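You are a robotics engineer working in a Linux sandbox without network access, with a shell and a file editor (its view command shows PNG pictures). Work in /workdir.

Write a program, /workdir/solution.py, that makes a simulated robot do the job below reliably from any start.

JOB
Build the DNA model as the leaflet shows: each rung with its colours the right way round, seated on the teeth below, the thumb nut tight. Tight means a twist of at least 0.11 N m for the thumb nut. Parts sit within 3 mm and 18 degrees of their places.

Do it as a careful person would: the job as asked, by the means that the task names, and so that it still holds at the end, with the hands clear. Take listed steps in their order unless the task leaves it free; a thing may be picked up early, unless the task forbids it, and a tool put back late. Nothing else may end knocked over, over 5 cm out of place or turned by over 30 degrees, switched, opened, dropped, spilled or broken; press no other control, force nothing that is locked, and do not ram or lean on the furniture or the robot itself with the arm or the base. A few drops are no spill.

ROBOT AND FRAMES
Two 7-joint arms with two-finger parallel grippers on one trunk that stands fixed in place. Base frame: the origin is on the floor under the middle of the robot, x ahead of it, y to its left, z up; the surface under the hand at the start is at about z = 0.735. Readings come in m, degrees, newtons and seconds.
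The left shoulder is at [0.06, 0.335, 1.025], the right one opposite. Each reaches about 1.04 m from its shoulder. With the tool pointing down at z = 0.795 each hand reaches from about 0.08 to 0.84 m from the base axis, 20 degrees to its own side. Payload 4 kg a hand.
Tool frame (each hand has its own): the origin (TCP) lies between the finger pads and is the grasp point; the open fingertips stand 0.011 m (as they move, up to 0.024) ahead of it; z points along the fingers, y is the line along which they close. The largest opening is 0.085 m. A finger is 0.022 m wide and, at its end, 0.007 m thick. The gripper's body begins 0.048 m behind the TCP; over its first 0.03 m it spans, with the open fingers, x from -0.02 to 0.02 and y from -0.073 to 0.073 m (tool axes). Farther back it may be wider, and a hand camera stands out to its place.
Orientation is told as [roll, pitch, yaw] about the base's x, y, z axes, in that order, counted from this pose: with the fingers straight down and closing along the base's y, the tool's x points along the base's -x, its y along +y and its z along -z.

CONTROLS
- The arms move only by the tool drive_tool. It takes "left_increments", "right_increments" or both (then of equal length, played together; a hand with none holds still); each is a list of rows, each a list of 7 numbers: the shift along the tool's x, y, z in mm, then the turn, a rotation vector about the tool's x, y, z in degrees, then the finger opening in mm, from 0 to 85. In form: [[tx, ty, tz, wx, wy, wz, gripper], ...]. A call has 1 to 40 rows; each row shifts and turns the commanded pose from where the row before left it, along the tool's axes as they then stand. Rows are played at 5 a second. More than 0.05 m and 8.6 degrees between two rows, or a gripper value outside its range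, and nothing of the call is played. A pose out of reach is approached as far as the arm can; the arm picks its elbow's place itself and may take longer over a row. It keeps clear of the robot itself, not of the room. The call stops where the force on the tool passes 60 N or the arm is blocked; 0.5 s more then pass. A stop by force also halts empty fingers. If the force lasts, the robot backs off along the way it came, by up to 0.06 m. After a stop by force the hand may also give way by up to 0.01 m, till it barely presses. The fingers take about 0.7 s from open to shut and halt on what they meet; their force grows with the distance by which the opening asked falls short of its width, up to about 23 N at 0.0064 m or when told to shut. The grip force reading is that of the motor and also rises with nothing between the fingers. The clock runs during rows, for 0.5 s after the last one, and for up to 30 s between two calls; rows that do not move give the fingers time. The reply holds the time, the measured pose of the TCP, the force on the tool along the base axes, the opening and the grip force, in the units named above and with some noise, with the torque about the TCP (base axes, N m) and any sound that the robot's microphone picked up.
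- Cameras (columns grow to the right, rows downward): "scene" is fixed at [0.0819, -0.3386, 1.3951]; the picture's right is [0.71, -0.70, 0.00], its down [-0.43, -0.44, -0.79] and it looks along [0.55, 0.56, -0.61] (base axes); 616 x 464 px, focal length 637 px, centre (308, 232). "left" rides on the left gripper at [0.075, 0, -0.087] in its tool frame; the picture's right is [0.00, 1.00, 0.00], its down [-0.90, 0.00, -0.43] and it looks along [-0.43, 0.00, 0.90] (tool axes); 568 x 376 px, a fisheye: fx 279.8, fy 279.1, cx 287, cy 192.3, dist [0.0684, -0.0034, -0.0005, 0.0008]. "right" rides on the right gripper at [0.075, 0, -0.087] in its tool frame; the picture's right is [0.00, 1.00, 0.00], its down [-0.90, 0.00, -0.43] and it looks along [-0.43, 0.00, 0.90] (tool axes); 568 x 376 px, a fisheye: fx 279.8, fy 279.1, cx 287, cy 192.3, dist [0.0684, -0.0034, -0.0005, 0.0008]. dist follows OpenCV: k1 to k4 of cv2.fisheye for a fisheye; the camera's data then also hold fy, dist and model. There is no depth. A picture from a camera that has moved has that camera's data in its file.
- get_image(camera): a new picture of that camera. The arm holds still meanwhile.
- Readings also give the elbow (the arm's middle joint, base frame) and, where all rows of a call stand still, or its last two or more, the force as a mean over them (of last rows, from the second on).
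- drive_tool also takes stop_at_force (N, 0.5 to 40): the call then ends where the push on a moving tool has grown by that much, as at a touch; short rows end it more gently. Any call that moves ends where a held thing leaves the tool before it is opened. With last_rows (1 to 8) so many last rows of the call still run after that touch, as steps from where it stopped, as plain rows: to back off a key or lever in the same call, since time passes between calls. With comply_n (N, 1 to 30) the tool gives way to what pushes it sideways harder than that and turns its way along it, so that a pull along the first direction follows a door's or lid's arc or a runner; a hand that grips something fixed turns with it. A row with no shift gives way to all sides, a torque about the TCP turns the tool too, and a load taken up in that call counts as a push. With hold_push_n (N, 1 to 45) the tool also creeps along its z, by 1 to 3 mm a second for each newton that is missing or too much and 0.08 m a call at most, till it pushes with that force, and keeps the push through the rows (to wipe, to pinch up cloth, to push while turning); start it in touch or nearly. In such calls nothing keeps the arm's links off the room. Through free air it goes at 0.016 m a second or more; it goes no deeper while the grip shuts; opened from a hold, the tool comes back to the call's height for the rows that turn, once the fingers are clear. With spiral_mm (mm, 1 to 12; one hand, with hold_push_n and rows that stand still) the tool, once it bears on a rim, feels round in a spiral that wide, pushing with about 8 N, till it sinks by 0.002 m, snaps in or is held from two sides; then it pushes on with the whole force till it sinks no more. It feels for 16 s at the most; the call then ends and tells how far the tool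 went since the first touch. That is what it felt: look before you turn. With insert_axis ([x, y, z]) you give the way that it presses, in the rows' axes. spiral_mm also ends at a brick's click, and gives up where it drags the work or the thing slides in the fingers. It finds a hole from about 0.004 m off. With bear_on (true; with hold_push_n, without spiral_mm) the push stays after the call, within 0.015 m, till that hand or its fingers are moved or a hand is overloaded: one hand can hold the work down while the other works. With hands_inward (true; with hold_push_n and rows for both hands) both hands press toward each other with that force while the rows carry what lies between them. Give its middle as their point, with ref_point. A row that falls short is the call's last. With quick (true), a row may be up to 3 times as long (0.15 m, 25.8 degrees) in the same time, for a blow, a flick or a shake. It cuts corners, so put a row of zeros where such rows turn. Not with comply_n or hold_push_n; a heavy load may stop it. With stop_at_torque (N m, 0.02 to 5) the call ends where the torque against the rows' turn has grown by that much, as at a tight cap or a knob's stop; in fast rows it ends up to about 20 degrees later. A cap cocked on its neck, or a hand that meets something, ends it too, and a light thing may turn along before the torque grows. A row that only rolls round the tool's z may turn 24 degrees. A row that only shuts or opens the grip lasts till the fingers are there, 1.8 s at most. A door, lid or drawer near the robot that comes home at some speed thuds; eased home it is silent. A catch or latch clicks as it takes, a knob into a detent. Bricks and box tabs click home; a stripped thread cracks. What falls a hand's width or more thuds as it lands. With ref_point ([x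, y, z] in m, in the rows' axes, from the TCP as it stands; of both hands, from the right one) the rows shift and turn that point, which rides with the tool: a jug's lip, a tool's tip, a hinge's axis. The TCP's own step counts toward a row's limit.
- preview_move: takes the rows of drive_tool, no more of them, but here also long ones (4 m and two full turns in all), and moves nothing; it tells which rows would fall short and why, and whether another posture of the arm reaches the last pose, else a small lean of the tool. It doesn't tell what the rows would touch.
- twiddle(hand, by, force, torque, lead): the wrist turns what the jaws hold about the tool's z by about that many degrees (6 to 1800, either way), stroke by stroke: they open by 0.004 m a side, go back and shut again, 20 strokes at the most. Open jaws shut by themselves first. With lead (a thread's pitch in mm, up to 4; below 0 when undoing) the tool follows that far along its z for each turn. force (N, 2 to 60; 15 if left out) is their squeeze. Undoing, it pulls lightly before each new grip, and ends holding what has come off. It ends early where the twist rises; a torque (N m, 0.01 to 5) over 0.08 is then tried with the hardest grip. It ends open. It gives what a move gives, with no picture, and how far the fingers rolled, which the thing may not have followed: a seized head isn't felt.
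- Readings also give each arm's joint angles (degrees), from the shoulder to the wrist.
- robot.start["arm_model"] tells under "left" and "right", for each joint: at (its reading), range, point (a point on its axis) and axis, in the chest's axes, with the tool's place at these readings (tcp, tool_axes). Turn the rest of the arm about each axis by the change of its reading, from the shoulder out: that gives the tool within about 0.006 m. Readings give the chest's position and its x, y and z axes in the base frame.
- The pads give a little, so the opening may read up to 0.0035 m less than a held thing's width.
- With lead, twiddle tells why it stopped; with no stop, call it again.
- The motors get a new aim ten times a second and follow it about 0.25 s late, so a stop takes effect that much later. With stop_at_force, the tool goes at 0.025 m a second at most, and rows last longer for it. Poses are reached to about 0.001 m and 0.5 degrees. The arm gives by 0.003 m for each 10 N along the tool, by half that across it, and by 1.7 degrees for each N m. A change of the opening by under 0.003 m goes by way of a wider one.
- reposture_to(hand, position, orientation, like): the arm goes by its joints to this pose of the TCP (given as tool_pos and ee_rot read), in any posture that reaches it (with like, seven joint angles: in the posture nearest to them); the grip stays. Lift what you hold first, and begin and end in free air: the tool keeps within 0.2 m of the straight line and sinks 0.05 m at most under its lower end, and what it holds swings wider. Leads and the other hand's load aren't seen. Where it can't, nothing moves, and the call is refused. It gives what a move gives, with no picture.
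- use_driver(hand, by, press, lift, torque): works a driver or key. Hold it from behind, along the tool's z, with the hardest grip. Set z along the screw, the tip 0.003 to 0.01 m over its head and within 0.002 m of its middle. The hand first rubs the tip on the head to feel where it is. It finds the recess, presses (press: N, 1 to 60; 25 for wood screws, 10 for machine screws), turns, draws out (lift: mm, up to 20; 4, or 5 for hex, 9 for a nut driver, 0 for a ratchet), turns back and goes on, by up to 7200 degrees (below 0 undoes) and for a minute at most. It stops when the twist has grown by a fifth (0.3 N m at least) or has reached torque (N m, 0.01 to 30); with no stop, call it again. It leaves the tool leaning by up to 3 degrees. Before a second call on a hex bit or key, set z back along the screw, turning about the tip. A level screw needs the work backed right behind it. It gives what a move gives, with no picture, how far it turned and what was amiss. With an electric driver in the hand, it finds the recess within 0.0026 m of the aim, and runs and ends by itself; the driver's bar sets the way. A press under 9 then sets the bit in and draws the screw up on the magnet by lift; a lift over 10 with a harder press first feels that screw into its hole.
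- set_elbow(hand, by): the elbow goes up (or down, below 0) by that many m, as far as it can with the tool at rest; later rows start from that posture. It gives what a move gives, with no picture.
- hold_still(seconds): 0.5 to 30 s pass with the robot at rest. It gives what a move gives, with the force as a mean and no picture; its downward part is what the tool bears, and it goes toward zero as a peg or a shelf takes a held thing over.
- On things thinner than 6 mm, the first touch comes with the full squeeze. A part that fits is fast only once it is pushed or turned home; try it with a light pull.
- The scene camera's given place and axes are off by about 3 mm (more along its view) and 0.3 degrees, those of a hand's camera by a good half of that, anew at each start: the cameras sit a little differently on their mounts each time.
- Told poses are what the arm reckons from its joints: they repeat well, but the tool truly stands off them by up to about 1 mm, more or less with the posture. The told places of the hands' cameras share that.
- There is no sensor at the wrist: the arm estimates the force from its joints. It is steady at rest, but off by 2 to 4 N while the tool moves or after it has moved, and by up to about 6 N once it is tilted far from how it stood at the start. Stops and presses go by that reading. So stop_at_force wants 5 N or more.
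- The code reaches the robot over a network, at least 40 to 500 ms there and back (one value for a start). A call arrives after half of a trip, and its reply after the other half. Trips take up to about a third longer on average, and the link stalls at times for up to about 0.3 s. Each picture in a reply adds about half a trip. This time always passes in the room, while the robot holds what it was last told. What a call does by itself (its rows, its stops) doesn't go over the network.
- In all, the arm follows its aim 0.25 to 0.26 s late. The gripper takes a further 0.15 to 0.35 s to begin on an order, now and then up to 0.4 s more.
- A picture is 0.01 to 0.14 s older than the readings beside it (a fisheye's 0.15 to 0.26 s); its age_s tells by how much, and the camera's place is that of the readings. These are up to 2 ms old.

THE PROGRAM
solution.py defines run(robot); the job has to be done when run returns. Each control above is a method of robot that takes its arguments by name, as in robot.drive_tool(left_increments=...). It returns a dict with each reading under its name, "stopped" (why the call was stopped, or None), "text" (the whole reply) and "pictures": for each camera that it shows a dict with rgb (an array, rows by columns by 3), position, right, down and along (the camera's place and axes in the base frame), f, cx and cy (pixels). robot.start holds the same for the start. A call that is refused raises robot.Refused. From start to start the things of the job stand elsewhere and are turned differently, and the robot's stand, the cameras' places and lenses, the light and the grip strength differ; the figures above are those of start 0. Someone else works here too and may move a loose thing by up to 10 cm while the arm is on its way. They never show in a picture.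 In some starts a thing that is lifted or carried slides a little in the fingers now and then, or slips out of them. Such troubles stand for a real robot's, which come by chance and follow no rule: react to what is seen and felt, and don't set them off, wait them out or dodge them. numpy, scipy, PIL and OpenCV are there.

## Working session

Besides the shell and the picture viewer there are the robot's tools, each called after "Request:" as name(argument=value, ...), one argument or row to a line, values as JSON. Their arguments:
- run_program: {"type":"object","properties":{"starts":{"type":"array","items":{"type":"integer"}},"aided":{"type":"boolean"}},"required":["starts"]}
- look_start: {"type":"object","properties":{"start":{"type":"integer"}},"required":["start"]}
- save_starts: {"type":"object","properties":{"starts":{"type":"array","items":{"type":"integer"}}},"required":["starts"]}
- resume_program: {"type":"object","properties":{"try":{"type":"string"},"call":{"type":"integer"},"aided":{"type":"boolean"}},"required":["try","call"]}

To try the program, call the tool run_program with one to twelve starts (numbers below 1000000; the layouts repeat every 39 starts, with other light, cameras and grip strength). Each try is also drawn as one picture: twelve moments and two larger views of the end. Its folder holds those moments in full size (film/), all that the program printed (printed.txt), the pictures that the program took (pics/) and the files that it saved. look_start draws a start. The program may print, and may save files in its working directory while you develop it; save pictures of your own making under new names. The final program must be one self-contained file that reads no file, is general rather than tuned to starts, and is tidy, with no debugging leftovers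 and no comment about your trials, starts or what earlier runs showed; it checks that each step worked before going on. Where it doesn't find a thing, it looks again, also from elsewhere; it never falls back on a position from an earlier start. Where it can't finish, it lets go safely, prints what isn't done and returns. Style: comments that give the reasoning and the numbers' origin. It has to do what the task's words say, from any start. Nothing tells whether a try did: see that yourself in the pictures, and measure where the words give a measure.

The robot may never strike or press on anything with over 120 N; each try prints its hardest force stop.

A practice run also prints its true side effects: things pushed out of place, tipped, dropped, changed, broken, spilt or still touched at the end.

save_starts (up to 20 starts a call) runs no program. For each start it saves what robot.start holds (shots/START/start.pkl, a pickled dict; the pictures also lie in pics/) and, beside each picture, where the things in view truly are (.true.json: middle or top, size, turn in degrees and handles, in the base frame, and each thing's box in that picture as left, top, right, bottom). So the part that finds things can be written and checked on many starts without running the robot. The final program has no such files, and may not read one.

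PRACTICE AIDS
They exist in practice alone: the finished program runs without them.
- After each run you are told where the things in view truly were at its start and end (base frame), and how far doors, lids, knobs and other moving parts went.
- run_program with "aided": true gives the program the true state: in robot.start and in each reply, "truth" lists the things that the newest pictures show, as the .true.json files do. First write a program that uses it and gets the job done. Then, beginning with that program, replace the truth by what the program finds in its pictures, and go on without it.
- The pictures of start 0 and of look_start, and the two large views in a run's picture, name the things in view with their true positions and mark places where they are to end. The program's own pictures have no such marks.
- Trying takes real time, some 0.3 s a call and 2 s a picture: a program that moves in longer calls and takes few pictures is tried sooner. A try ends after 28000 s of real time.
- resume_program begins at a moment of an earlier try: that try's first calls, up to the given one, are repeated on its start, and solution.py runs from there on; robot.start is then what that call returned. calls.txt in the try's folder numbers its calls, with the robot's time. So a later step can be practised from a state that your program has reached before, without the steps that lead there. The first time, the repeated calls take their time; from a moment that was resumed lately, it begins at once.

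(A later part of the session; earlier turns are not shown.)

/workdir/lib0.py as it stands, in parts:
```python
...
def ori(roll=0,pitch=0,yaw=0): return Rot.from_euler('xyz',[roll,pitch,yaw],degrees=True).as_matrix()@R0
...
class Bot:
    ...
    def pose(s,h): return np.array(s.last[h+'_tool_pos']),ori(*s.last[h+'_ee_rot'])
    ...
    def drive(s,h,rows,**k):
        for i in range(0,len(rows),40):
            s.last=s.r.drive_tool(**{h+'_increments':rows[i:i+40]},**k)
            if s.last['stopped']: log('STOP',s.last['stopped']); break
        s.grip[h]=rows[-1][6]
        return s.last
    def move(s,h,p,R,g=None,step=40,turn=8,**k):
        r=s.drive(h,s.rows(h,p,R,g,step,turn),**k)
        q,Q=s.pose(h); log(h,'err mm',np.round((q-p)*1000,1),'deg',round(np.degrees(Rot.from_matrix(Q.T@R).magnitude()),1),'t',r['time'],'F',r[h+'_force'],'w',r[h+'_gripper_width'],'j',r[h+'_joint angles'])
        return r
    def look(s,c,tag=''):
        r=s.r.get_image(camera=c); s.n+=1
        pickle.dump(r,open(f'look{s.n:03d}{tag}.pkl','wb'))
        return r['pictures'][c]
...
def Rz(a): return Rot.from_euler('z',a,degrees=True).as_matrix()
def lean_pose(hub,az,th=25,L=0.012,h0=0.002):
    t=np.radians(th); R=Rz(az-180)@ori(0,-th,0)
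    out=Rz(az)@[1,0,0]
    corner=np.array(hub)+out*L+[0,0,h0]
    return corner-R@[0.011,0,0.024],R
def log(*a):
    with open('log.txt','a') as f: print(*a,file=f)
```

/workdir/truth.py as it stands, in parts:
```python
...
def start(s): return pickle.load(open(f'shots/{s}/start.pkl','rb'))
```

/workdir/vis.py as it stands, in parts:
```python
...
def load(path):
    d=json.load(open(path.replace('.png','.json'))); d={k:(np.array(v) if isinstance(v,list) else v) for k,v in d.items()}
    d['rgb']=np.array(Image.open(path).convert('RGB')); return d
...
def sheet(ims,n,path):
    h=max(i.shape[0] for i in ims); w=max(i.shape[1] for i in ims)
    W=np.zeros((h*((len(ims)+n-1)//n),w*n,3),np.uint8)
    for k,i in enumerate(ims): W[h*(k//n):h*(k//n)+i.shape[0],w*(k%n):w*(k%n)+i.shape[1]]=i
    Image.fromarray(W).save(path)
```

```bash
cd /workdir; cat runs/007*/log.txt; grep -e begin -e '^t ' -e cpu runs/008*/log.txt; cat runs/007*/calls.txt | tail -6
```

```text
begin 1798050806.5488997
left err mm [-0.3  0.7 -0.8] deg 0.2 t 1.6 F [1.0, -1.6, -1.5] w 0.0853 j [-29.5, 4.1, -36.6, 108.4, 7.4, 43.4, 169.3]
[0, 0, 0] 1 moved [-0.5 -0.1 -0.1] rot [-0.1  0.   0. ] 2.4 2.4
[0, 0, 0] 1 moved [ 0.  -0.1  0.1] rot [0.  0.1 0. ] 3.2 3.3
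[0.3, 0, 0] 1 moved [-0.   0.  -0.1] rot [ 0.  -0.1  0. ] 4.0 4.1
[0.3, 0, 0] 1 moved [0. 0. 0.] rot [0.  0.1 0. ] 4.8 4.9
[0.3, 0, 0] 1 moved [ 0.7 -0.7 -0.2] rot [ 0.  -0.1  0. ] 5.6 5.7
[0, 0.5, 0] 1 moved [0.  0.1 0. ] rot [0. 0. 0.] 6.4 7.0
[0, -0.5, 0] 1 moved [0. 0. 0.] rot [0.  0.1 0. ] 7.2 7.7
[0, 0, 1] 1 moved [0.5 0.2 1.1] rot [ 0.  -0.1  0. ] 8.1 8.4
[2, 0, 0] 1 moved [2.1 0.1 0.2] rot [0.  0.1 0. ] 8.9 9.1
[0, 0, 0] 1 moved [-0.2 -0.1 -0.1] rot [ 0.  -0.1  0. ] 9.7 9.8
[-2, 0, 0] 1 moved [-2.7 -0.1 -0.2] rot [0.  0.1 0. ] 10.5 10.5
[0, 10, 0] 1 moved [0.6 9.8 0.2] rot [ 0.  -0.1  0. ] 11.3 11.3
[0, 0, 0] 1 moved [-0.  -0.2 -0.1] rot [0. 0. 0.] 12.1 12.5
[0, -10, 0] 1 moved [ 0.1 -9.9 -0.2] rot [0.  0.1 0. ] 12.9 13.3
[40, 0, 0] 1 moved [39.9 -0.1  0.3] rot [-0.1 -0.2 -0. ] 13.7 14.1
[0, 0, 0] 1 moved [-0.1  0.5 -0.3] rot [0.1 0.1 0. ] 14.5 14.9
[-40, 0, 0] 1 moved [-40.3   0.1   0.2] rot [ 0.1  0.2 -0. ] 15.3 15.6
[0, 0, 0] 1 moved [ 0.   0.2 -0.1] rot [-0.1 -0.2  0. ] 16.1 16.3
[0, 0, 20] 10 moved [ 0.3  0.  20.9] rot [0.  0.1 0. ] 18.8 18.4
[0, 0, -20] 10 moved [ -0.5  -0.6 -20.7] rot [ 0.  -0.1  0. ] 21.4 21.0
t 21.02761220932007
t hold10 28.159781455993652
t pic 30.06245708465576
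t pic 31.48440456390381
t pic 32.76368832588196
t scene 33.49738335609436
cpu 0.03483483300000001 end 1798050840.0811973
begin 1798050805.3421776
left err mm [ 0.9 -0.6 -0.7] deg 0.3 t 2.4 F [1.4, 0.0, -3.8] w 0.0852 j [-8.4, 3.2, -14.7, 108.5, 5.0, 43.8, 171.4]
[0, 0, 0] 1 moved [ 0.1  0.7 -1.2] rot [ 0.  -0.1 -0. ] 3.9 3.7
[0, 0, 0] 1 moved [-0.   0.   0.1] rot [-0.   0.1  0. ] 4.8 4.5
[0.3, 0, 0] 1 moved [0. 0. 0.] rot [0. 0. 0.] 5.6 5.2
[0.3, 0, 0] 1 moved [ 1.2 -0.4  0.2] rot [0. 0. 0.] 6.5 6.5
[0.3, 0, 0] 1 moved [0.  0.1 0. ] rot [0. 0. 0.] 7.4 7.2
[0, 0.5, 0] 1 moved [0. 0. 0.] rot [0. 0. 0.] 8.3 8.0
[0, -0.5, 0] 1 moved [0. 0. 0.] rot [0. 0. 0.] 9.2 8.8
[0, 0, 1] 1 moved [ 0.2 -0.   1. ] rot [ 0.  -0.1 -0. ] 10.0 9.5
[2, 0, 0] 1 moved [ 0.9 -0.5  0. ] rot [-0.   0.1  0. ] 10.9 10.2
[0, 0, 0] 1 moved [-0.1  0.1  0. ] rot [0. 0. 0.] 11.8 11.7
[-2, 0, 0] 1 moved [-1.3  0.5  0.1] rot [0. 0. 0.] 12.6 12.5
[0, 10, 0] 1 moved [ 0.4 10.3  0.4] rot [0. 0. 0.] 13.5 13.3
[0, 0, 0] 1 moved [0. 0. 0.] rot [0. 0. 0.] 14.3 14.1
[0, -10, 0] 1 moved [ -0.7 -10.8  -0.7] rot [-0.1 -0.1  0.1] 15.2 14.9
[40, 0, 0] 1 moved [41.1  0.   0. ] rot [ 0.1 -0.1 -0.1] 16.1 15.7
[0, 0, 0] 1 moved [-0.8  0.3 -0.2] rot [-0.   0.2  0. ] 16.9 17.0
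[-40, 0, 0] 1 moved [-40.1  -0.2   0.8] rot [0.  0.1 0. ] 17.7 17.7
[0, 0, 0] 1 moved [ 0.5  0.2 -0.3] rot [-0.  -0.1 -0. ] 18.6 18.5
[0, 0, 20] 10 moved [-0.4  0.3 19.6] rot [0. 0. 0.] 21.2 21.0
[0, 0, -20] 10 moved [ -0.1   0.  -19.9] rot [-0.1 -0.1 -0. ] 23.9 23.9
t 23.891797065734863
t hold10 32.268383502960205
t pic 34.23512530326843
t pic 35.69326448440552
t pic 37.090150117874146
t scene 37.8570773601532
cpu 0.03282084299999999 end 1798050843.2321374
21 23.9 s drive_tool
22 34.5 s hold_still
23 34.6 s get_image
24 34.8 s get_image
25 35.1 s get_image
26 35.3 s get_imagegrep: runs/008*/log.txt: No such file or directory
```

```bash
cd /workdir; cat lib0.py > solution.py; cat >> solution.py <<'E'
def tr(b,h,names):
    r=b.r.get_image(camera='scene')
    log('   TRUTH',[(t['name'][:5],t['centre'],t['yaw'],t['tilt']) for t in r['truth'] if names(t)])
def brief(r,h): log('   ',[l for l in r['text'].split('\n') if not any(k in l for k in('elbow','joint a','chest','left_' if h=='right' else 'right_'))])
def pick(b,h):
    b.move('left',[0.4,0.45,1.05],ori())
    p,R=lean_pose([0.541,0.02,0.751],86)
    b.move(h,p+[0,0,0.05],R,40); b.move(h,p,R,40,step=10); b.drive(h,[[0,0,0,0,0,0,0]])
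    b.move(h,p+[0,0,0.03],R,step=10); b.move(h,p+[0,0,0.13],R)
    p,R=lean_pose([0.588,0.179,0.953],189)
    b.move(h,p+[-0.1,-0.1,0.03],R); b.move(h,p+[0,0,0.02],R)
    return p,R
def run(robot):
    b=Bot(robot); h='right'; x=robot.start['left_tool_pos'][0]
    near=lambda t: np.hypot(t['centre'][0]-0.588,t['centre'][1]-0.179)<0.12
    if abs(x-0.5119)<1e-3:
        p,R=pick(b,h)
        b.move(h,p,R,step=10); b.move(h,p-[0,0,0.025],R,step=3,stop_at_force=5)
        for z in (0.06,0.1,0.14,0.18):
            b.move(h,p-[0,0,z],R,step=10,stop_at_force=8); tr(b,h,near)
        b.look(h)
        brief(b.move(h,p-[0,0,0.2],R,step=2,stop_at_force=6),h); tr(b,h,near)
        brief(robot.hold_still(seconds=0.6),h); b.look(h)
        b.drive(h,[[0,0,0,0,0,0,40]]); tr(b,h,near)
        q,_=b.pose(h); b.move(h,q+R@[0,0,-0.04],R); b.look(h); tr(b,h,near)
        b.move(h,q+[-0.1,0,0.1],R); b.look(h); b.move(h,[0.4,-0.2,1.05],ori()); tr(b,h,near)
    elif abs(x-0.4755)<1e-3:
        p,R=pick(b,h)
        for off in ([0.0015,0,0],[0,0.0022,0],[-0.003,0,0],[0,-0.005,0]):
            b.move(h,p+off,R,step=10); log('off',off)
            brief(b.move(h,p+off-[0,0,0.016],R,step=2,stop_at_force=5),h); tr(b,h,near)
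            q,_=b.pose(h); b.move(h,q+[0,0,0.02],R,step=10); tr(b,h,near)
        b.look(h)
        b.move(h,p+[0,0.0035,-0.002],R,step=10)
        r=b.drive(h,[[0,0,0,0,0,0,0]]*10,hold_push_n=6,spiral_mm=5,insert_axis=list(map(float,R.T@[0,0,-1]))); brief(r,h); tr(b,h,near); b.look(h)
    elif abs(x-0.4883)<1e-3 and abs(robot.start['left_tool_pos'][1]-0.2383)<1e-3:
        c=np.array([0.407,-0.105,0.746]); u=Rz(-121)@[1,0,0]; R=ori(0,0,59)
        b.move('left',[0.4,0.45,1.05],ori())
        R=ori(0,0,-121); near=lambda t: np.hypot(t['centre'][0]-0.38,t['centre'][1]+0.1)<0.09
        g=c+u*0.0225
        b.move(h,g+[0,0,0.07],R,40); robot.hold_still(seconds=0.5); b.look(h)
        for k in range(2):
            b.move(h,g+[0,0,0.02],R,35,step=10); b.look(h); brief(b.drive(h,[[0,0,0,0,0,0,0]]),h); b.look(h)
            b.move(h,g+[0,0,0.08],R,step=20); tr(b,h,near)
            break
        for sg in (1,):
            Q=Rot.from_rotvec(u*np.radians(57)*sg).as_matrix()@R
            g2=g+[-0.03,0,0]
            b.move(h,g2+[0,0,0.06]-Q@[0,0,0.02],Q); tr(b,h,near)
            brief(b.move(h,g2+[0,0,0.0]-Q@[0,0,0.02],Q,step=4,stop_at_force=6),h); tr(b,h,near); b.look(h)
            q,_=b.pose(h); b.move(h,q+[0,0,0.006],Q)
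            b.drive(h,[[0,0,0,0,0,0,20]]); tr(b,h,near); b.look(h)
            q,_=b.pose(h); b.move(h,q+Q@[0,0,-0.04],Q,step=10); tr(b,h,near); b.look(h)
            b.move(h,g2+[0,0,0.1],R); b.look(h); tr(b,h,near)
    else:
        h='left'; b.move('right',[0.4,-0.35,1.05],ori())
        h='right'; R=ori(0,0,0); c=np.array([0.702,-0.116,0.751])
        b.move(h,c+[0,0,0.1],R,50); b.move(h,c+[0,0,0.027],R,step=10); brief(b.drive(h,[[0,0,0,0,0,0,0]]),h)
        b.move(h,c+[0,0,0.1],R); b.look(h)
        b.move(h,[0.36,0,0.85],R); b.move(h,[0.36,0,0.735+0.0275],R,step=10); b.drive(h,[[0,0,0,0,0,0,50]]); b.move(h,[0.36,0,0.9],R);b.move(h,[0.4,-0.35,1.05],ori())
        h='left'; b.move(h,[0.4,0.1,1.0],R); b.move(h,[0.36,0,0.85],R,50); b.move(h,[0.36,0,0.735+0.027],R,step=10); b.drive(h,[[0,0,0,0,0,0,0]])
        b.move(h,[0.36,0,1.0],R); b.move(h,[0.588,0.179,1.0],R); b.move(h,[0.588,0.179,0.98],R); b.look(h)
        brief(b.move(h,[0.588,0.179,0.965],R,step=2,stop_at_force=5),h); tr(b,h,near); b.look(h)
        for k in range(3):
            b.last=robot.twiddle(hand=h,by=900,lead=1.25,torque=0.15); brief(b.last,h); tr(b,h,near)
        b.look(h)
        q,_=b.pose(h); b.move(h,q+[0,0,0.06],b.pose(h)[1],85)
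        b.move(h,[0.45,0.179,1.0],R); p,R=lean_pose([0.588,0.179,0.765],180,35); b.move(h,p+[-0.06,0,0.05],R,40); b.move(h,p,R,step=10)
        brief(b.drive(h,[[0,0,0,0,0,0,0]]),h); brief(robot.hold_still(seconds=1),h)
        b.move(h,p+[0,0,0.01],R,step=3); brief(robot.hold_still(seconds=1),h); tr(b,h,near)
        b.move(h,p+[-0.1,0,0.01],R,step=10); brief(b.move(h,p+[-0.1,0,-0.002],R,step=3,stop_at_force=8),h)
        b.drive(h,[[0,0,0,0,0,0,50]]); b.move(h,p+[-0.18,0,0.05],R); tr(b,h,near)
E
```

```text
(no output)
```

Request:
run_program(
  starts=[0,39,78,2],
  aided=true,
)

```text
start 0: the program ran to its end; ended at 48 s after 32 calls; force stops 0; side effects: none; picture: runs/008_start0/film.png
truly, at the start (base frame, m): helix stand middle [0.588, 0.179, 0.842], turned 9.0 degrees; green and red rung middle [0.481, 0.541, 0.745], turned -141.0 degrees; blue and yellow rung middle [0.709, 0.5, 0.761], turned -91.0 degrees; green and red rung middle [0.626, 0.014, 0.761], turned -94.0 degrees; blue and yellow rung middle [0.538, 0.378, 0.761], turned -91.0 degrees; blue and yellow rung middle [0.708, 0.376, 0.761], turned -91.0 degrees; green and red rung middle [0.617, -0.11, 0.761], turned -94.0 degrees; blue and yellow rung middle [0.624, 0.501, 0.761], turned -91.0 degrees; green and red rung middle [0.541, 0.02, 0.761], turned -94.0 degrees; green and red rung middle [0.711, 0.007, 0.761], turned -94.0 degrees; blue and yellow rung middle [0.623, 0.377, 0.761], turned -91.0 degrees; green and red rung middle [0.532, -0.104, 0.761], turned -94.0 degrees; thumb nut middle [0.702, -0.116, 0.758], turned -94.0 degrees; rung board middle [0.621, -0.048, 0.747], turned -94.0 degrees; folded blue t-shirt middle [0.626, -0.367, 0.766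], turned -89.0 degrees; folded green t-shirt middle [0.628, -0.363, 0.745], turned -91.0 degrees
truly, at the end (base frame, m): helix stand middle [0.588, 0.179, 0.842], turned 9.0 degrees; green and red rung middle [0.481, 0.541, 0.745], turned -141.0 degrees; blue and yellow rung middle [0.709, 0.5, 0.761], turned -91.0 degrees; green and red rung middle [0.626, 0.014, 0.761], turned -94.0 degrees; blue and yellow rung middle [0.538, 0.378, 0.761], turned -91.0 degrees; blue and yellow rung middle [0.708, 0.376, 0.761], turned -91.0 degrees; green and red rung middle [0.617, -0.11, 0.761], turned -94.0 degrees; blue and yellow rung middle [0.624, 0.501, 0.761], turned -91.0 degrees; green and red rung middle [0.588, 0.179, 0.777], turned 8.0 degrees; green and red rung middle [0.711, 0.007, 0.761], turned -94.0 degrees; blue and yellow rung middle [0.623, 0.377, 0.761], turned -91.0 degrees; green and red rung middle [0.532, -0.104, 0.761], turned -94.0 degrees; thumb nut middle [0.702, -0.116, 0.758], turned -94.0 degrees; rung board middle [0.624, 0.439, 0.747], turned -91.0 degrees; folded blue t-shirt middle [0.626, -0.367, 0.766], turned -89.0 degrees; rung board middle [0.621, -0.048, 0.747], turned -94.0 degrees

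start 39: the program ran to its end; ended at 51 s after 33 calls; force stops 0; side effects: dna rung is still touched; picture: runs/008_start39/film.png
truly, at the start (base frame, m): helix stand middle [0.588, 0.179, 0.842], turned 9.0 degrees; green and red rung middle [0.481, 0.541, 0.745], turned -141.0 degrees; blue and yellow rung middle [0.709, 0.5, 0.761], turned -91.0 degrees; green and red rung middle [0.626, 0.013, 0.761], turned -94.0 degrees; blue and yellow rung middle [0.538, 0.378, 0.761], turned -91.0 degrees; blue and yellow rung middle [0.708, 0.376, 0.761], turned -91.0 degrees; green and red rung middle [0.617, -0.11, 0.761], turned -94.0 degrees; blue and yellow rung middle [0.624, 0.501, 0.761], turned -91.0 degrees; green and red rung middle [0.541, 0.02, 0.761], turned -94.0 degrees; green and red rung middle [0.711, 0.007, 0.761], turned -94.0 degrees; blue and yellow rung middle [0.623, 0.377, 0.761], turned -91.0 degrees; green and red rung middle [0.532, -0.104, 0.761], turned -94.0 degrees; thumb nut middle [0.702, -0.117, 0.758], turned -94.0 degrees; rung board middle [0.621, -0.048, 0.747], turned -94.0 degrees; folded blue t-shirt middle [0.625, -0.367, 0.766], turned -89.0 degrees; folded green t-shirt middle [0.628, -0.363, 0.745], turned -91.0 degrees
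truly, at the end (base frame, m): helix stand middle [0.586, 0.177, 0.843], turned 9.0 degrees; green and red rung middle [0.481, 0.541, 0.745], turned -141.0 degrees; blue and yellow rung middle [0.709, 0.5, 0.761], turned -91.0 degrees; green and red rung middle [0.626, 0.013, 0.761], turned -94.0 degrees; blue and yellow rung middle [0.538, 0.378, 0.761], turned -91.0 degrees; blue and yellow rung middle [0.708, 0.376, 0.761], turned -91.0 degrees; green and red rung middle [0.617, -0.11, 0.761], turned -94.0 degrees; blue and yellow rung middle [0.624, 0.501, 0.761], turned -91.0 degrees; green and red rung middle [0.584, 0.18, 0.959], turned 9.0 degrees; green and red rung middle [0.71, 0.007, 0.761], turned -94.0 degrees; blue and yellow rung middle [0.623, 0.377, 0.761], turned -91.0 degrees; green and red rung middle [0.532, -0.104, 0.761], turned -94.0 degrees; thumb nut middle [0.702, -0.117, 0.758], turned -94.0 degrees; rung board middle [0.621, -0.049, 0.747], turned -94.0 degrees; rung board middle [0.624, 0.439, 0.747], turned -91.0 degrees; helix leaflet middle [0.95, 0.233, 0.868], turned -98.0 degrees

start 78: the program ran to its end; ended at 258 s after 43 calls; force stops 0; side effects: none; picture: runs/008_start78/film.png
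truly, at the start (base frame, m): helix stand middle [0.588, 0.179, 0.842], turned 9.0 degrees; green and red rung middle [0.481, 0.541, 0.745], turned -141.0 degrees; blue and yellow rung middle [0.709, 0.5, 0.761], turned -91.0 degrees; green and red rung middle [0.626, 0.014, 0.761], turned -94.0 degrees; blue and yellow rung middle [0.538, 0.378, 0.761], turned -91.0 degrees; blue and yellow rung middle [0.708, 0.376, 0.761], turned -91.0 degrees; green and red rung middle [0.617, -0.11, 0.761], turned -94.0 degrees; blue and yellow rung middle [0.624, 0.501, 0.761], turned -91.0 degrees; green and red rung middle [0.541, 0.02, 0.761], turned -94.0 degrees; green and red rung middle [0.711, 0.007, 0.761], turned -94.0 degrees; blue and yellow rung middle [0.623, 0.377, 0.761], turned -91.0 degrees; green and red rung middle [0.532, -0.104, 0.761], turned -94.0 degrees; thumb nut middle [0.702, -0.116, 0.758], turned -94.0 degrees; folded blue t-shirt middle [0.626, -0.367, 0.766], turned -89.0 degrees; rung board middle [0.621, -0.048, 0.747], turned -94.0 degrees; folded green t-shirt middle [0.628, -0.363, 0.745], turned -91.0 degrees
truly, at the end (base frame, m): helix stand middle [0.491, 0.179, 0.842], turned -10.0 degrees; green and red rung middle [0.481, 0.541, 0.745], turned -141.0 degrees; blue and yellow rung middle [0.709, 0.5, 0.761], turned -91.0 degrees; green and red rung middle [0.626, 0.014, 0.761], turned -94.0 degrees; blue and yellow rung middle [0.538, 0.378, 0.761], turned -91.0 degrees; blue and yellow rung middle [0.708, 0.376, 0.761], turned -91.0 degrees; green and red rung middle [0.616, -0.11, 0.761], turned -94.0 degrees; blue and yellow rung middle [0.624, 0.501, 0.761], turned -91.0 degrees; green and red rung middle [0.541, 0.02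, 0.761], turned -94.0 degrees; green and red rung middle [0.71, 0.007, 0.761], turned -94.0 degrees; blue and yellow rung middle [0.623, 0.377, 0.761], turned -91.0 degrees; green and red rung middle [0.532, -0.104, 0.761], turned -94.0 degrees; thumb nut middle [0.491, 0.179, 0.943], turned -116.0 degrees; rung board middle [0.621, -0.048, 0.747], turned -94.0 degrees; rung board middle [0.624, 0.439, 0.747], turned -91.0 degrees; folded blue t-shirt middle [0.626, -0.367, 0.766], turned -89.0 degrees

start 2: the program ran to its end; ended at 32 s after 25 calls; force stops 0; side effects: none; picture: runs/008_start2/film.png
truly, at the start (base frame, m): helix stand middle [0.573, 0.144, 0.842], turned -20.0 degrees; green and red rung middle [0.479, 0.444, 0.761], turned -90.0 degrees; blue and yellow rung middle [0.69, 0.488, 0.747], turned -31.0 degrees; green and red rung middle [0.573, -0.033, 0.761], turned -91.0 degrees; blue and yellow rung middle [0.48, 0.321, 0.761], turned -90.0 degrees; blue and yellow rung middle [0.691, 0.309, 0.748], turned 88.0 degrees; green and red rung middle [0.595, -0.154, 0.753], turned -98.0 degrees; blue and yellow rung middle [0.564, 0.445, 0.761], turned -90.0 degrees; green and red rung middle [0.441, -0.013, 0.748], turned -1.0 degrees; green and red rung middle [0.658, -0.035, 0.761], turned -91.0 degrees; blue and yellow rung middle [0.565, 0.321, 0.761], turned -90.0 degrees; green and red rung middle [0.407, -0.105, 0.746], turned -121.0 degrees; thumb nut middle [0.693, -0.165, 0.747], turned 2.0 degrees; rung board middle [0.571, -0.095, 0.747], turned -91.0 degrees; rung board middle [0.564, 0.383, 0.747], turned -90.0 degrees; folded blue t-shirt middle [0.576, -0.417, 0.766], turned -89.0 degrees
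truly, at the end (base frame, m): helix stand middle [0.573, 0.144, 0.842], turned -20.0 degrees; green and red rung middle [0.479, 0.444, 0.761], turned -90.0 degrees; blue and yellow rung middle [0.69, 0.488, 0.747], turned -31.0 degrees; green and red rung middle [0.573, -0.033, 0.761], turned -91.0 degrees; blue and yellow rung middle [0.48, 0.321, 0.761], turned -90.0 degrees; blue and yellow rung middle [0.691, 0.309, 0.748], turned 88.0 degrees; green and red rung middle [0.595, -0.154, 0.753], turned -98.0 degrees; blue and yellow rung middle [0.564, 0.445, 0.761], turned -90.0 degrees; green and red rung middle [0.441, -0.013, 0.748], turned -1.0 degrees; green and red rung middle [0.658, -0.035, 0.761], turned -91.0 degrees; blue and yellow rung middle [0.565, 0.321, 0.761], turned -90.0 degrees; green and red rung middle [0.339, -0.09, 0.746], turned -118.0 degrees; thumb nut middle [0.693, -0.165, 0.747], turned 2.0 degrees; rung board middle [0.571, -0.095, 0.747], turned -91.0 degrees; rung board middle [0.564, 0.383, 0.747], turned -90.0 degrees; folded blue t-shirt middle [0.576, -0.417, 0.766], turned -89.0 degrees
```

```bash
cd /workdir; for d in runs/008*; do echo == $d; sed 's/ j \[.*//' $d/log.txt | cut -c1-520 | tail -n +8; done
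```

```text
== runs/008_start0
right err mm [ 0.3 -0.1 -0.4] deg 0.4 t 19.1 F [0.1, -0.8, 1.1] w 0.0221
right err mm [ 0.2 -0.5 -0.5] deg 0.6 t 21.8 F [0.9, 0.4, 2.3] w 0.0221
right err mm [-0.3  0.4  0.2] deg 0.2 t 24.0 F [1.0, -1.5, 2.5] w 0.0221
   TRUTH [('helix', [0.588, 0.179, 0.842], 9.0, 0), ('green', [0.588, 0.179, 0.903], 9.0, 0)]
right err mm [ 0.1 -0.1  0.2] deg 0.4 t 27.1 F [1.0, -0.5, 1.5] w 0.0221
   TRUTH [('helix', [0.588, 0.179, 0.842], 9.0, 0), ('green', [0.589, 0.179, 0.863], 9.0, 1)]
STOP stopped in row 5 (right hand): the force on the tool changed by as much as was asked; the commanded pose now lies on the row's line, as far along as the tool got
right err mm [ 0.1  0.3 10.8] deg 0.4 t 30.2 F [0.7, -0.4, 1.2] w 0.0221
   TRUTH [('helix', [0.588, 0.179, 0.842], 9.0, 0), ('green', [0.589, 0.179, 0.833], 9.0, 0)]
STOP stopped in row 2 (right hand): the force on the tool changed by as much as was asked; the commanded pose now lies on the row's line, as far along as the tool got
right err mm [-0.1  0.4 50.7] deg 0.1 t 32.1 F [0.2, -1.0, 0.6] w 0.0221
   TRUTH [('helix', [0.588, 0.179, 0.842], 9.0, 0), ('green', [0.588, 0.179, 0.833], 9.0, 0)]
STOP stopped in row 4 (right hand): the force on the tool changed by as much as was asked; the commanded pose now lies on the row's line, as far along as the tool got
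right err mm [ 0.1  0.3 70.8] deg 0.1 t 34.9 F [0.3, 0.0, 0.4] w 0.0221
    ['time: 34.9', 'right_tool_pos: [0.5761, 0.1774, 0.8522]', 'right_ee_rot: [-0.1, -25.1, 9.0]', 'right_force: [0.3, 0.0, 0.4]', 'right_wrist_torque: [-0.08, 0.06, -0.01]', 'right_gripper_width: 0.0221', 'right_grip_force: 23.0', "right joints allow a turn about the tool's z of: [340.0, -70.0]", "stopped in row 4 (right hand): the force on the tool changed by as much as was asked; the commanded pose now lies on the row's line, as far along as the tool got"]
   TRUTH [('helix', [0.588, 0.179, 0.842], 9.0, 0), ('green', [0.589, 0.179, 0.833], 9.0, 0)]
    ['time: 36.9', 'right_tool_pos: [0.5759, 0.1774, 0.8521]', 'right_ee_rot: [-0.1, -25.1, 9.0]', 'right_force: [0.6, 0.5, 1.1]', 'right_mean force: [0.12, 0.56, 1.36]', 'right_wrist_torque: [-0.14, 0.27, -0.04]', 'right_gripper_width: 0.0221', 'right_grip_force: 22.6']
   TRUTH [('helix', [0.588, 0.179, 0.842], 9.0, 0), ('green', [0.588, 0.179, 0.776], 8.0, 0)]
right err mm [-0.5  0.1 -1.3] deg 0.3 t 41.3 F [0.0, -0.7, 1.2] w 0.04
   TRUTH [('helix', [0.588, 0.179, 0.842], 9.0, 0), ('green', [0.588, 0.179, 0.777], 8.0, 0)]
right err mm [-0.3 -0.3  0.6] deg 0.2 t 44.1 F [0.3, -1.0, 0.9] w 0.04
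right err mm [-0.2  0.1  0. ] deg 0.3 t 47.5 F [0.8, 1.2, -0.3] w 0.04
   TRUTH [('helix', [0.588, 0.179, 0.842], 9.0, 0), ('green', [0.588, 0.179, 0.777], 8.0, 0)]
== runs/008_start2
   TRUTH [('green', [0.338, -0.094, 0.746], -121.0, 90)]
STOP stopped in row 16 (right hand): the force on the tool changed by as much as was asked; the commanded pose now lies on the row's line, as far along as the tool got
right err mm [ 0.8 -1.3  5.5] deg 0.4 t 21.7 F [0.9, 0.3, 0.0] w 0.0
    ['time: 21.7', 'right_tool_pos: [0.3518, -0.1169, 0.7624]', 'right_ee_rot: [56.8, -0.4, -121.0]', 'right_force: [0.9, 0.3, 0.0]', 'right_wrist_torque: [0.04, 0.07, -0.2]', 'right_gripper_width: 0.0', 'right_grip_force: 27.0', "right joints allow a turn about the tool's z of: [10.0, -270.0]", "stopped in row 16 (right hand): the force on the tool changed by as much as was asked; the commanded pose now lies on the row's line, as far along as the tool got"]
   TRUTH [('green', [0.339, -0.093, 0.746], -119.0, 90)]
right err mm [-0.5  0.3  0.3] deg 0.2 t 23.5 F [1.5, 0.9, 2.8] w 0.0
   TRUTH [('green', [0.339, -0.09, 0.746], -118.0, 90)]
right err mm [-0.1  0.3 -0.6] deg 0.2 t 27.4 F [1.1, -1.5, 1.0] w 0.0201
   TRUTH [('green', [0.339, -0.09, 0.746], -118.0, 90)]
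right err mm [0.7 0.9 1.6] deg 0.7 t 30.7 F [-0.3, -0.2, -0.2] w 0.0201
   TRUTH [('green', [0.339, -0.09, 0.746], -118.0, 90)]
== runs/008_start39
right err mm [ 0.  -0.4 -0.1] deg 0.3 t 16.0 F [-1.8, 1.1, -2.1] w 0.0221
off [0.0015, 0, 0]
STOP stopped in row 8 (right hand): the force on the tool changed by as much as was asked; the commanded pose now lies on the row's line, as far along as the tool got
right err mm [ 0.  -0.2  7.6] deg 0.4 t 18.2 F [-2.7, 0.6, 0.7] w 0.0221
    ['time: 18.2', 'right_tool_pos: [0.5775, 0.1769, 0.973]', 'right_ee_rot: [-0.2, -24.7, 9.2]', 'right_force: [-2.7, 0.6, 0.7]', 'right_wrist_torque: [0.02, -0.05, -0.02]', 'right_gripper_width: 0.0221', 'right_grip_force: 41.2', "right joints allow a turn about the tool's z of: [330.0, -60.0]", "stopped in row 8 (right hand): the force on the tool changed by as much as was asked; the commanded pose now lies on the row's line, as far along as the tool got"]
   TRUTH [('helix', [0.589, 0.179, 0.842], 9.0, 0), ('green', [0.59, 0.179, 0.953], 9.0, 0)]
right err mm [-0.4  0.1  0.2] deg 0.5 t 19.5 F [-2.1, 1.0, -1.9] w 0.0221
   TRUTH [('helix', [0.588, 0.179, 0.842], 9.0, 0), ('green', [0.589, 0.179, 0.974], 8.0, 0)]
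right err mm [ 0.4 -0.4 -1.1] deg 0.4 t 20.7 F [-2.9, -1.1, 0.0] w 0.0221
off [0, 0.0022, 0]
STOP stopped in row 6 (right hand): the force on the tool changed by as much as was asked; the commanded pose now lies on the row's line, as far along as the tool got
right err mm [ 0.2 -0.6 11.3] deg 0.3 t 22.5 F [-0.3, 0.8, 0.6] w 0.0221
    ['time: 22.5', 'right_tool_pos: [0.5762, 0.1787, 0.9767]', 'right_ee_rot: [0.2, -24.8, 9.0]', 'right_force: [-0.3, 0.8, 0.6]', 'right_wrist_torque: [-0.22, 0.03, -0.01]', 'right_gripper_width: 0.0221', 'right_grip_force: 40.7', "right joints allow a turn about the tool's z of: [330.0, -60.0]", "stopped in row 6 (right hand): the force on the tool changed by as much as was asked; the commanded pose now lies on the row's line, as far along as the tool got"]
   TRUTH [('helix', [0.588, 0.179, 0.842], 9.0, 0), ('green', [0.588, 0.181, 0.957], 9.0, 0)]
right err mm [-0.4  0.9 -0.9] deg 0.4 t 23.9 F [-2.9, -0.3, -0.7] w 0.0221
   TRUTH [('helix', [0.588, 0.179, 0.842], 9.0, 0), ('green', [0.588, 0.181, 0.976], 9.0, 0)]
right err mm [ 0.7 -0.6  0.5] deg 0.4 t 24.9 F [-1.6, 0.9, 1.8] w 0.0221
off [-0.003, 0, 0]
STOP stopped in row 6 (right hand): the force on the tool changed by as much as was asked; the commanded pose now lies on the row's line, as far along as the tool got
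right err mm [ 0.3 -0.4 12.7] deg 0.3 t 26.7 F [-1.8, 0.0, 0.8] w 0.0221
    ['time: 26.7', 'right_tool_pos: [0.5733, 0.1767, 0.9781]', 'right_ee_rot: [0.1, -25.0, 8.7]', 'right_force: [-1.8, 0.0, 0.8]', 'right_wrist_torque: [-0.05, -0.07, 0.0]', 'right_gripper_width: 0.0221', 'right_grip_force: 41.3', "right joints allow a turn about the tool's z of: [330.0, -60.0]", "stopped in row 6 (right hand): the force on the tool changed by as much as was asked; the commanded pose now lies on the row's line, as far along as the tool got"]
   TRUTH [('helix', [0.588, 0.179, 0.842], 9.0, 0), ('green', [0.585, 0.179, 0.959], 8.0, 0)]
right err mm [0.1 0.6 0. ] deg 0.2 t 27.9 F [-0.9, -0.3, -1.2] w 0.0221
   TRUTH [('helix', [0.588, 0.179, 0.842], 9.0, 0), ('green', [0.585, 0.179, 0.979], 9.0, 0)]
right err mm [ 0.  -0.5 -0.9] deg 0.2 t 29.0 F [-2.1, -0.2, -0.8] w 0.0221
off [0, -0.005, 0]
STOP stopped in row 5 (right hand): the force on the tool changed by as much as was asked; the commanded pose now lies on the row's line, as far along as the tool got
right err mm [ 0.  -0.2 12.4] deg 0.1 t 30.6 F [-1.9, -0.5, 0.5] w 0.0221
    ['time: 30.6', 'right_tool_pos: [0.576, 0.1719, 0.9778]', 'right_ee_rot: [-0.1, -25.0, 9.1]', 'right_force: [-1.9, -0.5, 0.5]', 'right_wrist_torque: [-0.02, -0.13, 0.22]', 'right_gripper_width: 0.0221', 'right_grip_force: 40.9', "right joints allow a turn about the tool's z of: [330.0, -60.0]", "stopped in row 5 (right hand): the force on the tool changed by as much as was asked; the commanded pose now lies on the row's line, as far along as the tool got"]
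   TRUTH [('helix', [0.588, 0.179, 0.842], 9.0, 0), ('green', [0.588, 0.174, 0.959], 9.0, 0)]
right err mm [-0.1 -0.1  0.7] deg 0.1 t 31.9 F [-0.4, 1.3, -0.7] w 0.0221
   TRUTH [('helix', [0.588, 0.179, 0.842], 9.0, 0), ('green', [0.588, 0.174, 0.979], 9.0, 0)]
right err mm [ 0.2 -0.1 -1.2] deg 0.3 t 33.2 F [-2.8, 0.1, -0.9] w 0.0221
    ['time: 50.5', 'right_tool_pos: [0.5715, 0.1777, 0.9779]', 'right_ee_rot: [0.8, -25.8, 8.5]', 'right_force: [1.1, 2.0, 4.8]', 'right_mean force: [-2.28, 0.16, 5.38]', 'right_wrist_torque: [0.15, -0.14, 0.11]', 'right_gripper_width: 0.0221', 'right_grip_force: 40.7', "right joints allow a turn about the tool's z of: [330.0, -60.0]", 'the right tool went since the first touch: [-0.0044, -0.0029, 0.0007]']
   TRUTH [('helix', [0.586, 0.177, 0.843], 9.0, 1), ('green', [0.584, 0.18, 0.959], 9.0, 1)]
== runs/008_start78
right err mm [-0.2  0.8  0.4] deg 0.4 t 19.6 F [-0.1, -0.9, -0.1] w 0.05
right err mm [-0.3  0.6  2.9] deg 0.3 t 22.6 F [0.2, 0.4, -0.7] w 0.05
left err mm [ 0.   0.2 -0.2] deg 0.2 t 24.3 F [-1.5, 0.2, 1.7] w 0.0852
left err mm [-0.4 -1.1  0.7] deg 0.1 t 26.3 F [1.1, -0.3, 2.5] w 0.0504
left err mm [-0.8  0.2 -1.2] deg 0.0 t 29.0 F [0.7, 0.5, 1.8] w 0.0504
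left err mm [ 0.7  0.6 -0.4] deg 0.1 t 33.2 F [1.0, -2.3, 0.5] w 0.03
left err mm [-0.4 -0.2 -0.4] deg 0.1 t 35.7 F [0.0, -2.4, 0.3] w 0.03
left err mm [ 0.1 -0.3 -0.4] deg 0.2 t 36.8 F [-1.2, 0.1, -0.1] w 0.03
STOP stopped in row 6 (left hand): the force on the tool changed by as much as was asked; the commanded pose now lies on the row's line, as far along as the tool got
left err mm [ 0.  -0.1  8.5] deg 0.1 t 39.4 F [-0.9, 0.2, 3.0] w 0.03
    ['time: 39.4', 'left_tool_pos: [0.588, 0.1789, 0.9735]', 'left_ee_rot: [0.1, 0.0, -0.1]', 'left_force: [-0.9, 0.2, 3.0]', 'left_wrist_torque: [0.07, -0.12, 0.06]', 'left_gripper_width: 0.03', 'left_grip_force: 21.4', "left joints allow a turn about the tool's z of: [40.0, -360.0]", "stopped in row 6 (left hand): the force on the tool changed by as much as was asked; the commanded pose now lies on the row's line, as far along as the tool got"]
   TRUTH [('helix', [0.588, 0.179, 0.842], 9.0, 0), ('thumb', [0.589, 0.178, 0.954], -95.0, 1)]
    ['time: 100.8', 'left_tool_pos: [0.5878, 0.1782, 0.9724]', 'left_ee_rot: [0.9, 0.1, -20.3]', 'left_force: [-0.5, 0.6, -0.3]', 'left_mean force: [-0.57, 0.92, -0.03]', 'left_wrist_torque: [0.0, -0.07, 0.13]', 'left_gripper_width: 0.0448', 'left_grip_force: 0.1', 'fingers rolled: 740.0', 'strokes: 5']
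   TRUTH [('helix', [0.588, 0.178, 0.842], 7.0, 0), ('thumb', [0.588, 0.178, 0.948], -119.0, 0)]
    ['time: 161.3', 'left_tool_pos: [0.5893, 0.1808, 0.9703]', 'left_ee_rot: [0.6, -0.2, -20.4]', 'left_force: [-0.2, 0.3, 0.7]', 'left_mean force: [-0.28, -0.05, 0.55]', 'left_wrist_torque: [0.05, -0.09, 0.27]', 'left_gripper_width: 0.0444', 'left_grip_force: 0.0', 'fingers rolled: 720.0', 'strokes: 5']
   TRUTH [('helix', [0.589, 0.181, 0.842], 3.0, 0), ('thumb', [0.589, 0.181, 0.945], -124.0, 0)]
    ['time: 230.4', 'left_tool_pos: [0.5889, 0.1805, 0.969]', 'left_ee_rot: [-0.6, -0.8, 50.3]', 'left_force: [0.5, -2.0, 0.1]', 'left_mean force: [0.5, -1.8, 0.63]', 'left_wrist_torque: [0.3, 0.1, 0.19]', 'left_gripper_width: 0.0444', 'left_grip_force: 0.0', 'fingers rolled: 682.0', 'strokes: 6', 'stopped: the twist at the wrist rose to the torque asked for']
   TRUTH [('helix', [0.589, 0.18, 0.842], -8.0, 0), ('thumb', [0.589, 0.18, 0.943], -114.0, 0)]
left err mm [-0.1 -0.6  0.3] deg 0.1 t 233.3 F [-2.1, -1.0, 2.1] w 0.0848
left err mm [ 0.   0.4 -0.9] deg 0.4 t 235.7 F [1.1, -0.1, 0.1] w 0.0848
left err mm [ 0.6 -0.7  0.2] deg 0.2 t 238.6 F [-0.9, -1.8, 1.4] w 0.04
left err mm [0.2 0.2 0.1] deg 0.2 t 241.1 F [-0.9, -2.7, 2.3] w 0.04
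    ['time: 242.8', 'left_tool_pos: [0.5713, 0.1796, 0.7934]', 'left_ee_rot: [0.2, -35.2, -0.1]', 'left_force: [-1.5, 0.4, 3.4]', 'left_mean force: [-1.13, 0.06, 2.86]', 'left_wrist_torque: [0.1, 0.06, 0.26]', 'left_gripper_width: 0.008', 'left_grip_force: 22.1', "left joints allow a turn about the tool's z of: [190.0, -270.0]"]
    ['time: 244.7', 'left_tool_pos: [0.5713, 0.1796, 0.7934]', 'left_ee_rot: [0.2, -35.2, -0.1]', 'left_force: [-1.7, 0.9, 2.8]', 'left_mean force: [-1.74, 0.79, 2.72]', 'left_wrist_torque: [0.08, 0.09, 0.36]', 'left_gripper_width: 0.008', 'left_grip_force: 21.9']
left err mm [-0.   0.4  0.9] deg 0.2 t 246.5 F [-2.3, -0.5, 5.2] w 0.008
    ['time: 248.4', 'left_tool_pos: [0.5712, 0.1794, 0.8039]', 'left_ee_rot: [-0.3, -34.9, 0.2]', 'left_force: [0.5, -0.7, 5.4]', 'left_mean force: [0.29, -0.96, 5.38]', 'left_wrist_torque: [0.19, 0.31, 0.01]', 'left_gripper_width: 0.008', 'left_grip_force: 21.6']
   TRUTH [('helix', [0.589, 0.179, 0.842], -8.0, 0), ('thumb', [0.589, 0.179, 0.943], -114.0, 0)]
left err mm [ 2.3  0.7 -0.6] deg 0.2 t 251.9 F [1.4, 0.0, 1.6] w 0.008
STOP stopped in row 3 (left hand): the force on the tool changed by as much as was asked; the commanded pose now lies on the row's line, as far along as the tool got
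left err mm [ 2.1  0.6 11.3] deg 0.4 t 253.5 F [3.2, 1.5, 1.9] w 0.008
    ['time: 253.5', 'left_tool_pos: [0.4733, 0.1796, 0.8023]', 'left_ee_rot: [-0.1, -35.1, 0.4]', 'left_force: [3.2, 1.5, 1.9]', 'left_wrist_torque: [-0.14, 0.1, 0.26]', 'left_gripper_width: 0.008', 'left_grip_force: 21.9', "left joints allow a turn about the tool's z of: [200.0, -230.0]", "stopped in row 3 (left hand): the force on the tool changed by as much as was asked; the commanded pose now lies on the row's line, as far along as the tool got"]
left err mm [15.9  0.3 -7.6] deg 0.2 t 257.2 F [0.9, -0.9, 3.0] w 0.0508
   TRUTH [('helix', [0.491, 0.179, 0.842], -10.0, 0), ('thumb', [0.491, 0.179, 0.943], -116.0, 0)]
```

```bash
cd /workdir; ls runs/008_start0/film runs/008_start0/pics | grep png | tr '\n' ' '; python3 -c "
from vis import *
f=sorted(glob.glob('runs/008_start0/pics/*right.png'))[1:]
ims=[load(p)['rgb'] for p in f[-3:]]
g=sorted(glob.glob('runs/008_start0/film/*.png'))
ims+=[np.array(Image.open(p).convert('RGB')) for p in (g[7],g[8])]
ims.append(cv2.resize(load('shots/4/pics/000_scene.png')['rgb'][0:190,220:440],None,fx=2.5,fy=2.5,interpolation=cv2.INTER_CUBIC))
print([i.shape for i in ims])
sheet(ims,3,'v/a.png')
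"
```

```text
00_0s.png 01_6s.png 02_16s.png 03_22s.png 04_24s.png 05_28s.png 06_33s.png 07_35s.png 08_39s.png 09_42s.png 10_48s.png 11_48s.png 000_left.png 000_right.png 000_scene.png 016_scene.png 018_scene.png 020_scene.png 022_scene.png 023_right.png 025_scene.png 027_right.png 029_scene.png 031_right.png 032_scene.png 034_right.png 037_scene.png [(376, 568, 3), (376, 568, 3), (376, 568, 3), (400, 640, 3), (400, 640, 3), (475, 550, 3)]
```

View /workdir/v/a.png

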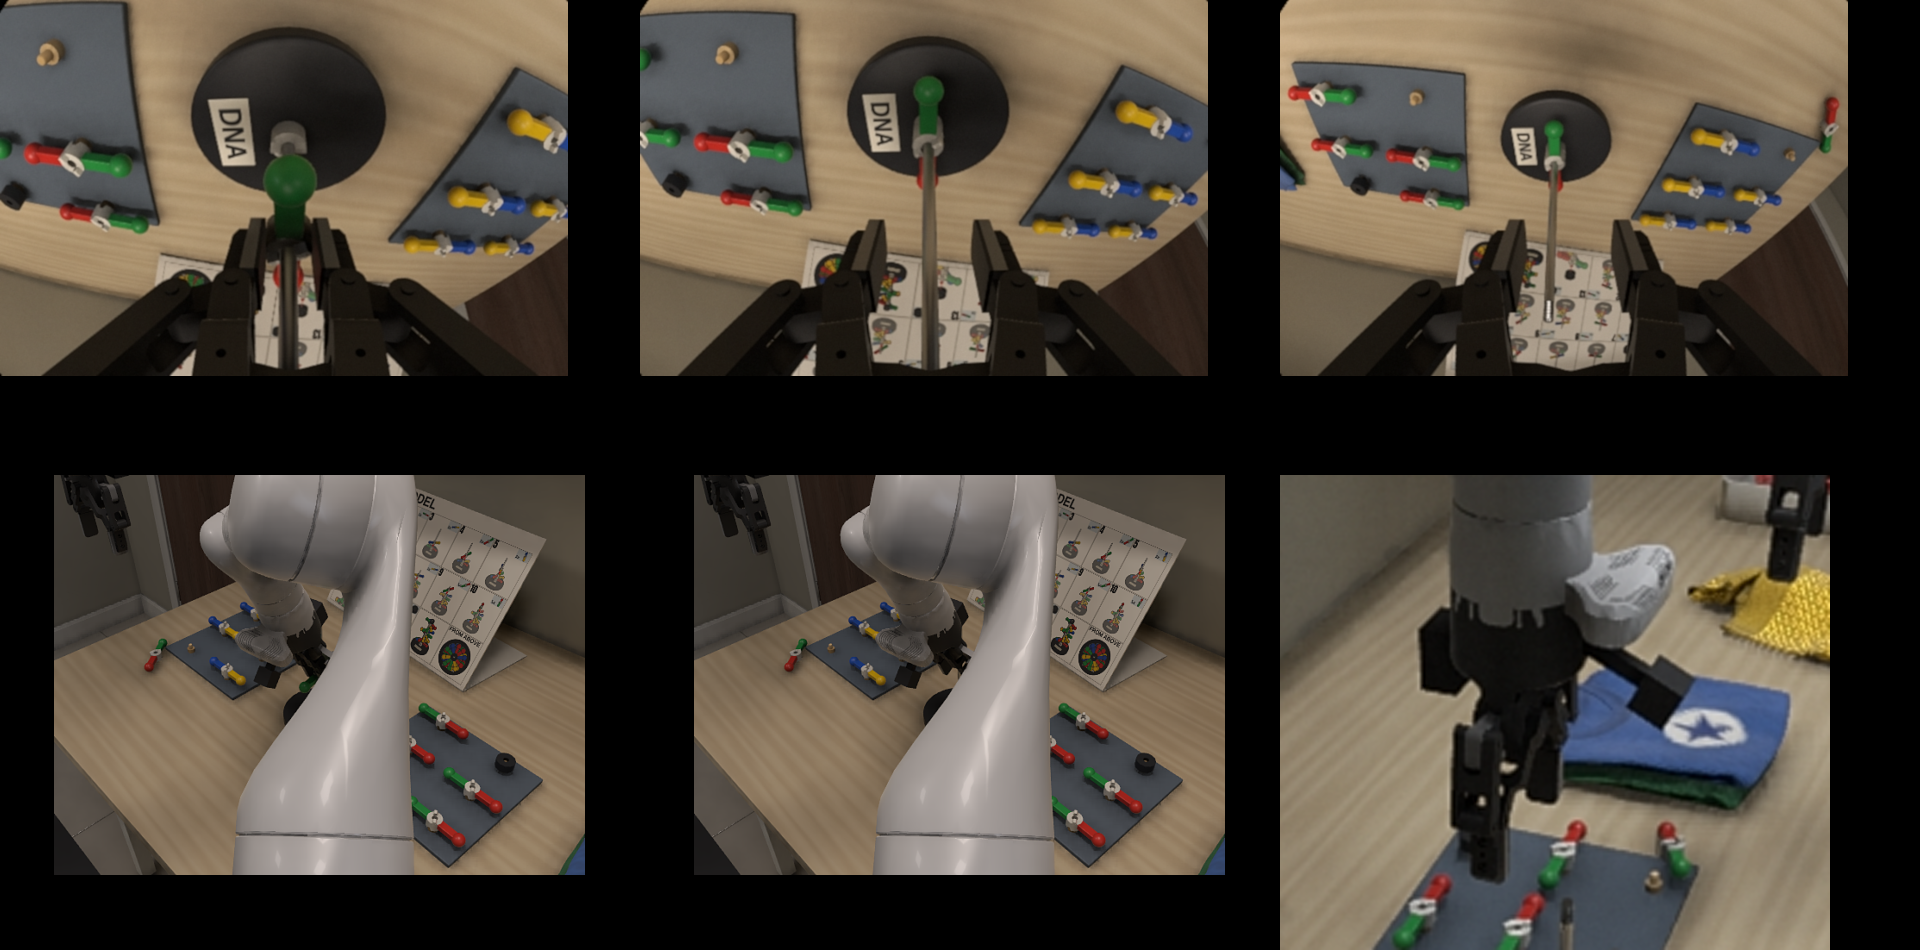

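```bash
cd /workdir
mkdir -p src; cat > src/v0.py <<'E'
import numpy as np, cv2
from scipy.spatial.transform import Rotation as Rot
from scipy.ndimage import gaussian_filter1d
def unit(v): return v/(np.linalg.norm(v,axis=-1,keepdims=True)+1e-12)
class View:
    def __init__(s,d,shift=(0,0,0)):
        s.axes=np.array([d['right'],d['down'],d['along']],float); u,_,vt=np.linalg.svd(s.axes); s.axes=u@vt
        s.eye=np.array(d['position'])+np.array(shift)@s.axes; s.d=d; s.f=d['f']
        s.img=d['rgb'].astype(np.float32)
    def project(s,P):
        d=s.d; Q=(P-s.eye)@s.axes.T
        r=np.hypot(Q[...,0],Q[...,1])+1e-12; t=np.arctan2(r,Q[...,2]); k=d['dist']; t2=t*t
        a=t*(1+t2*(k[0]+t2*(k[1]+t2*(k[2]+t2*k[3]))))/r
        return np.stack([d['cx']+d['f']*a*Q[...,0],d['cy']+d['fy']*a*Q[...,1]],-1)
    def sample(s,P):
        uv=s.project(P).astype(np.float32)
        return cv2.remap(s.img,uv[...,0],uv[...,1],cv2.INTER_CUBIC,borderMode=cv2.BORDER_REPLICATE)
CAM_AXES=np.array([[0,1,0],[-0.9026,0,-0.4305],[-0.4305,0,0.9026]])
E
python3 - <<'E'
import sys; sys.path.insert(0,'src')
from v0 import *; from vis import *; from truth import *
from lib0 import ori
# exact camera mount, from the told data
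A=[]
for s in range(40):
    d=start(s)
    for h in('left','right'):
        R=ori(*d[h+'_ee_rot']); p=np.array(d[h+'_tool_pos']); c=d['pictures'][h]
        A.append(np.r_[R.T@(c['position']-p),R.T@c['along'],R.T@c['right']])
A=np.array(A); print(A.mean(0).round(4),A.std(0).round(4))
ims=[]
for s in (0,1,2,3,4,12):
    d=start(s); h='right'; R=ori(*d[h+'_ee_rot']); p=np.array(d[h+'_tool_pos']); v=View(d['pictures'][h])
    im=cv2.resize(d['pictures'][h]['rgb'][215:315,130:230],None,fx=6,fy=6,interpolation=cv2.INTER_CUBIC)
    im=(255*(im/255)**0.6).astype(np.uint8)
    C=np.array([[x,y,z] for x in(-.011,.011) for y in(-.0426,-.0496) for z in(-.0265,.011)])
    uv=(v.project(C@R.T+p)-[130,215]+0.5)*6
    for i in range(8):
        for b in(1,2,4):
            if i&b==0: cv2.line(im,tuple(uv[i].astype(int)),tuple(uv[i|b].astype(int)),(0,255,0),1)
    ims.append(im)
sheet(ims,3,'v/a.png')
E
```

```text
[ 7.510e-02  0.000e+00 -8.680e-02 -4.301e-01 -1.000e-04  9.028e-01
 -0.000e+00  1.000e+00  1.000e-04] [0.0006 0.0005 0.0003 0.001  0.0011 0.0005 0.0009 0.     0.0011]
```

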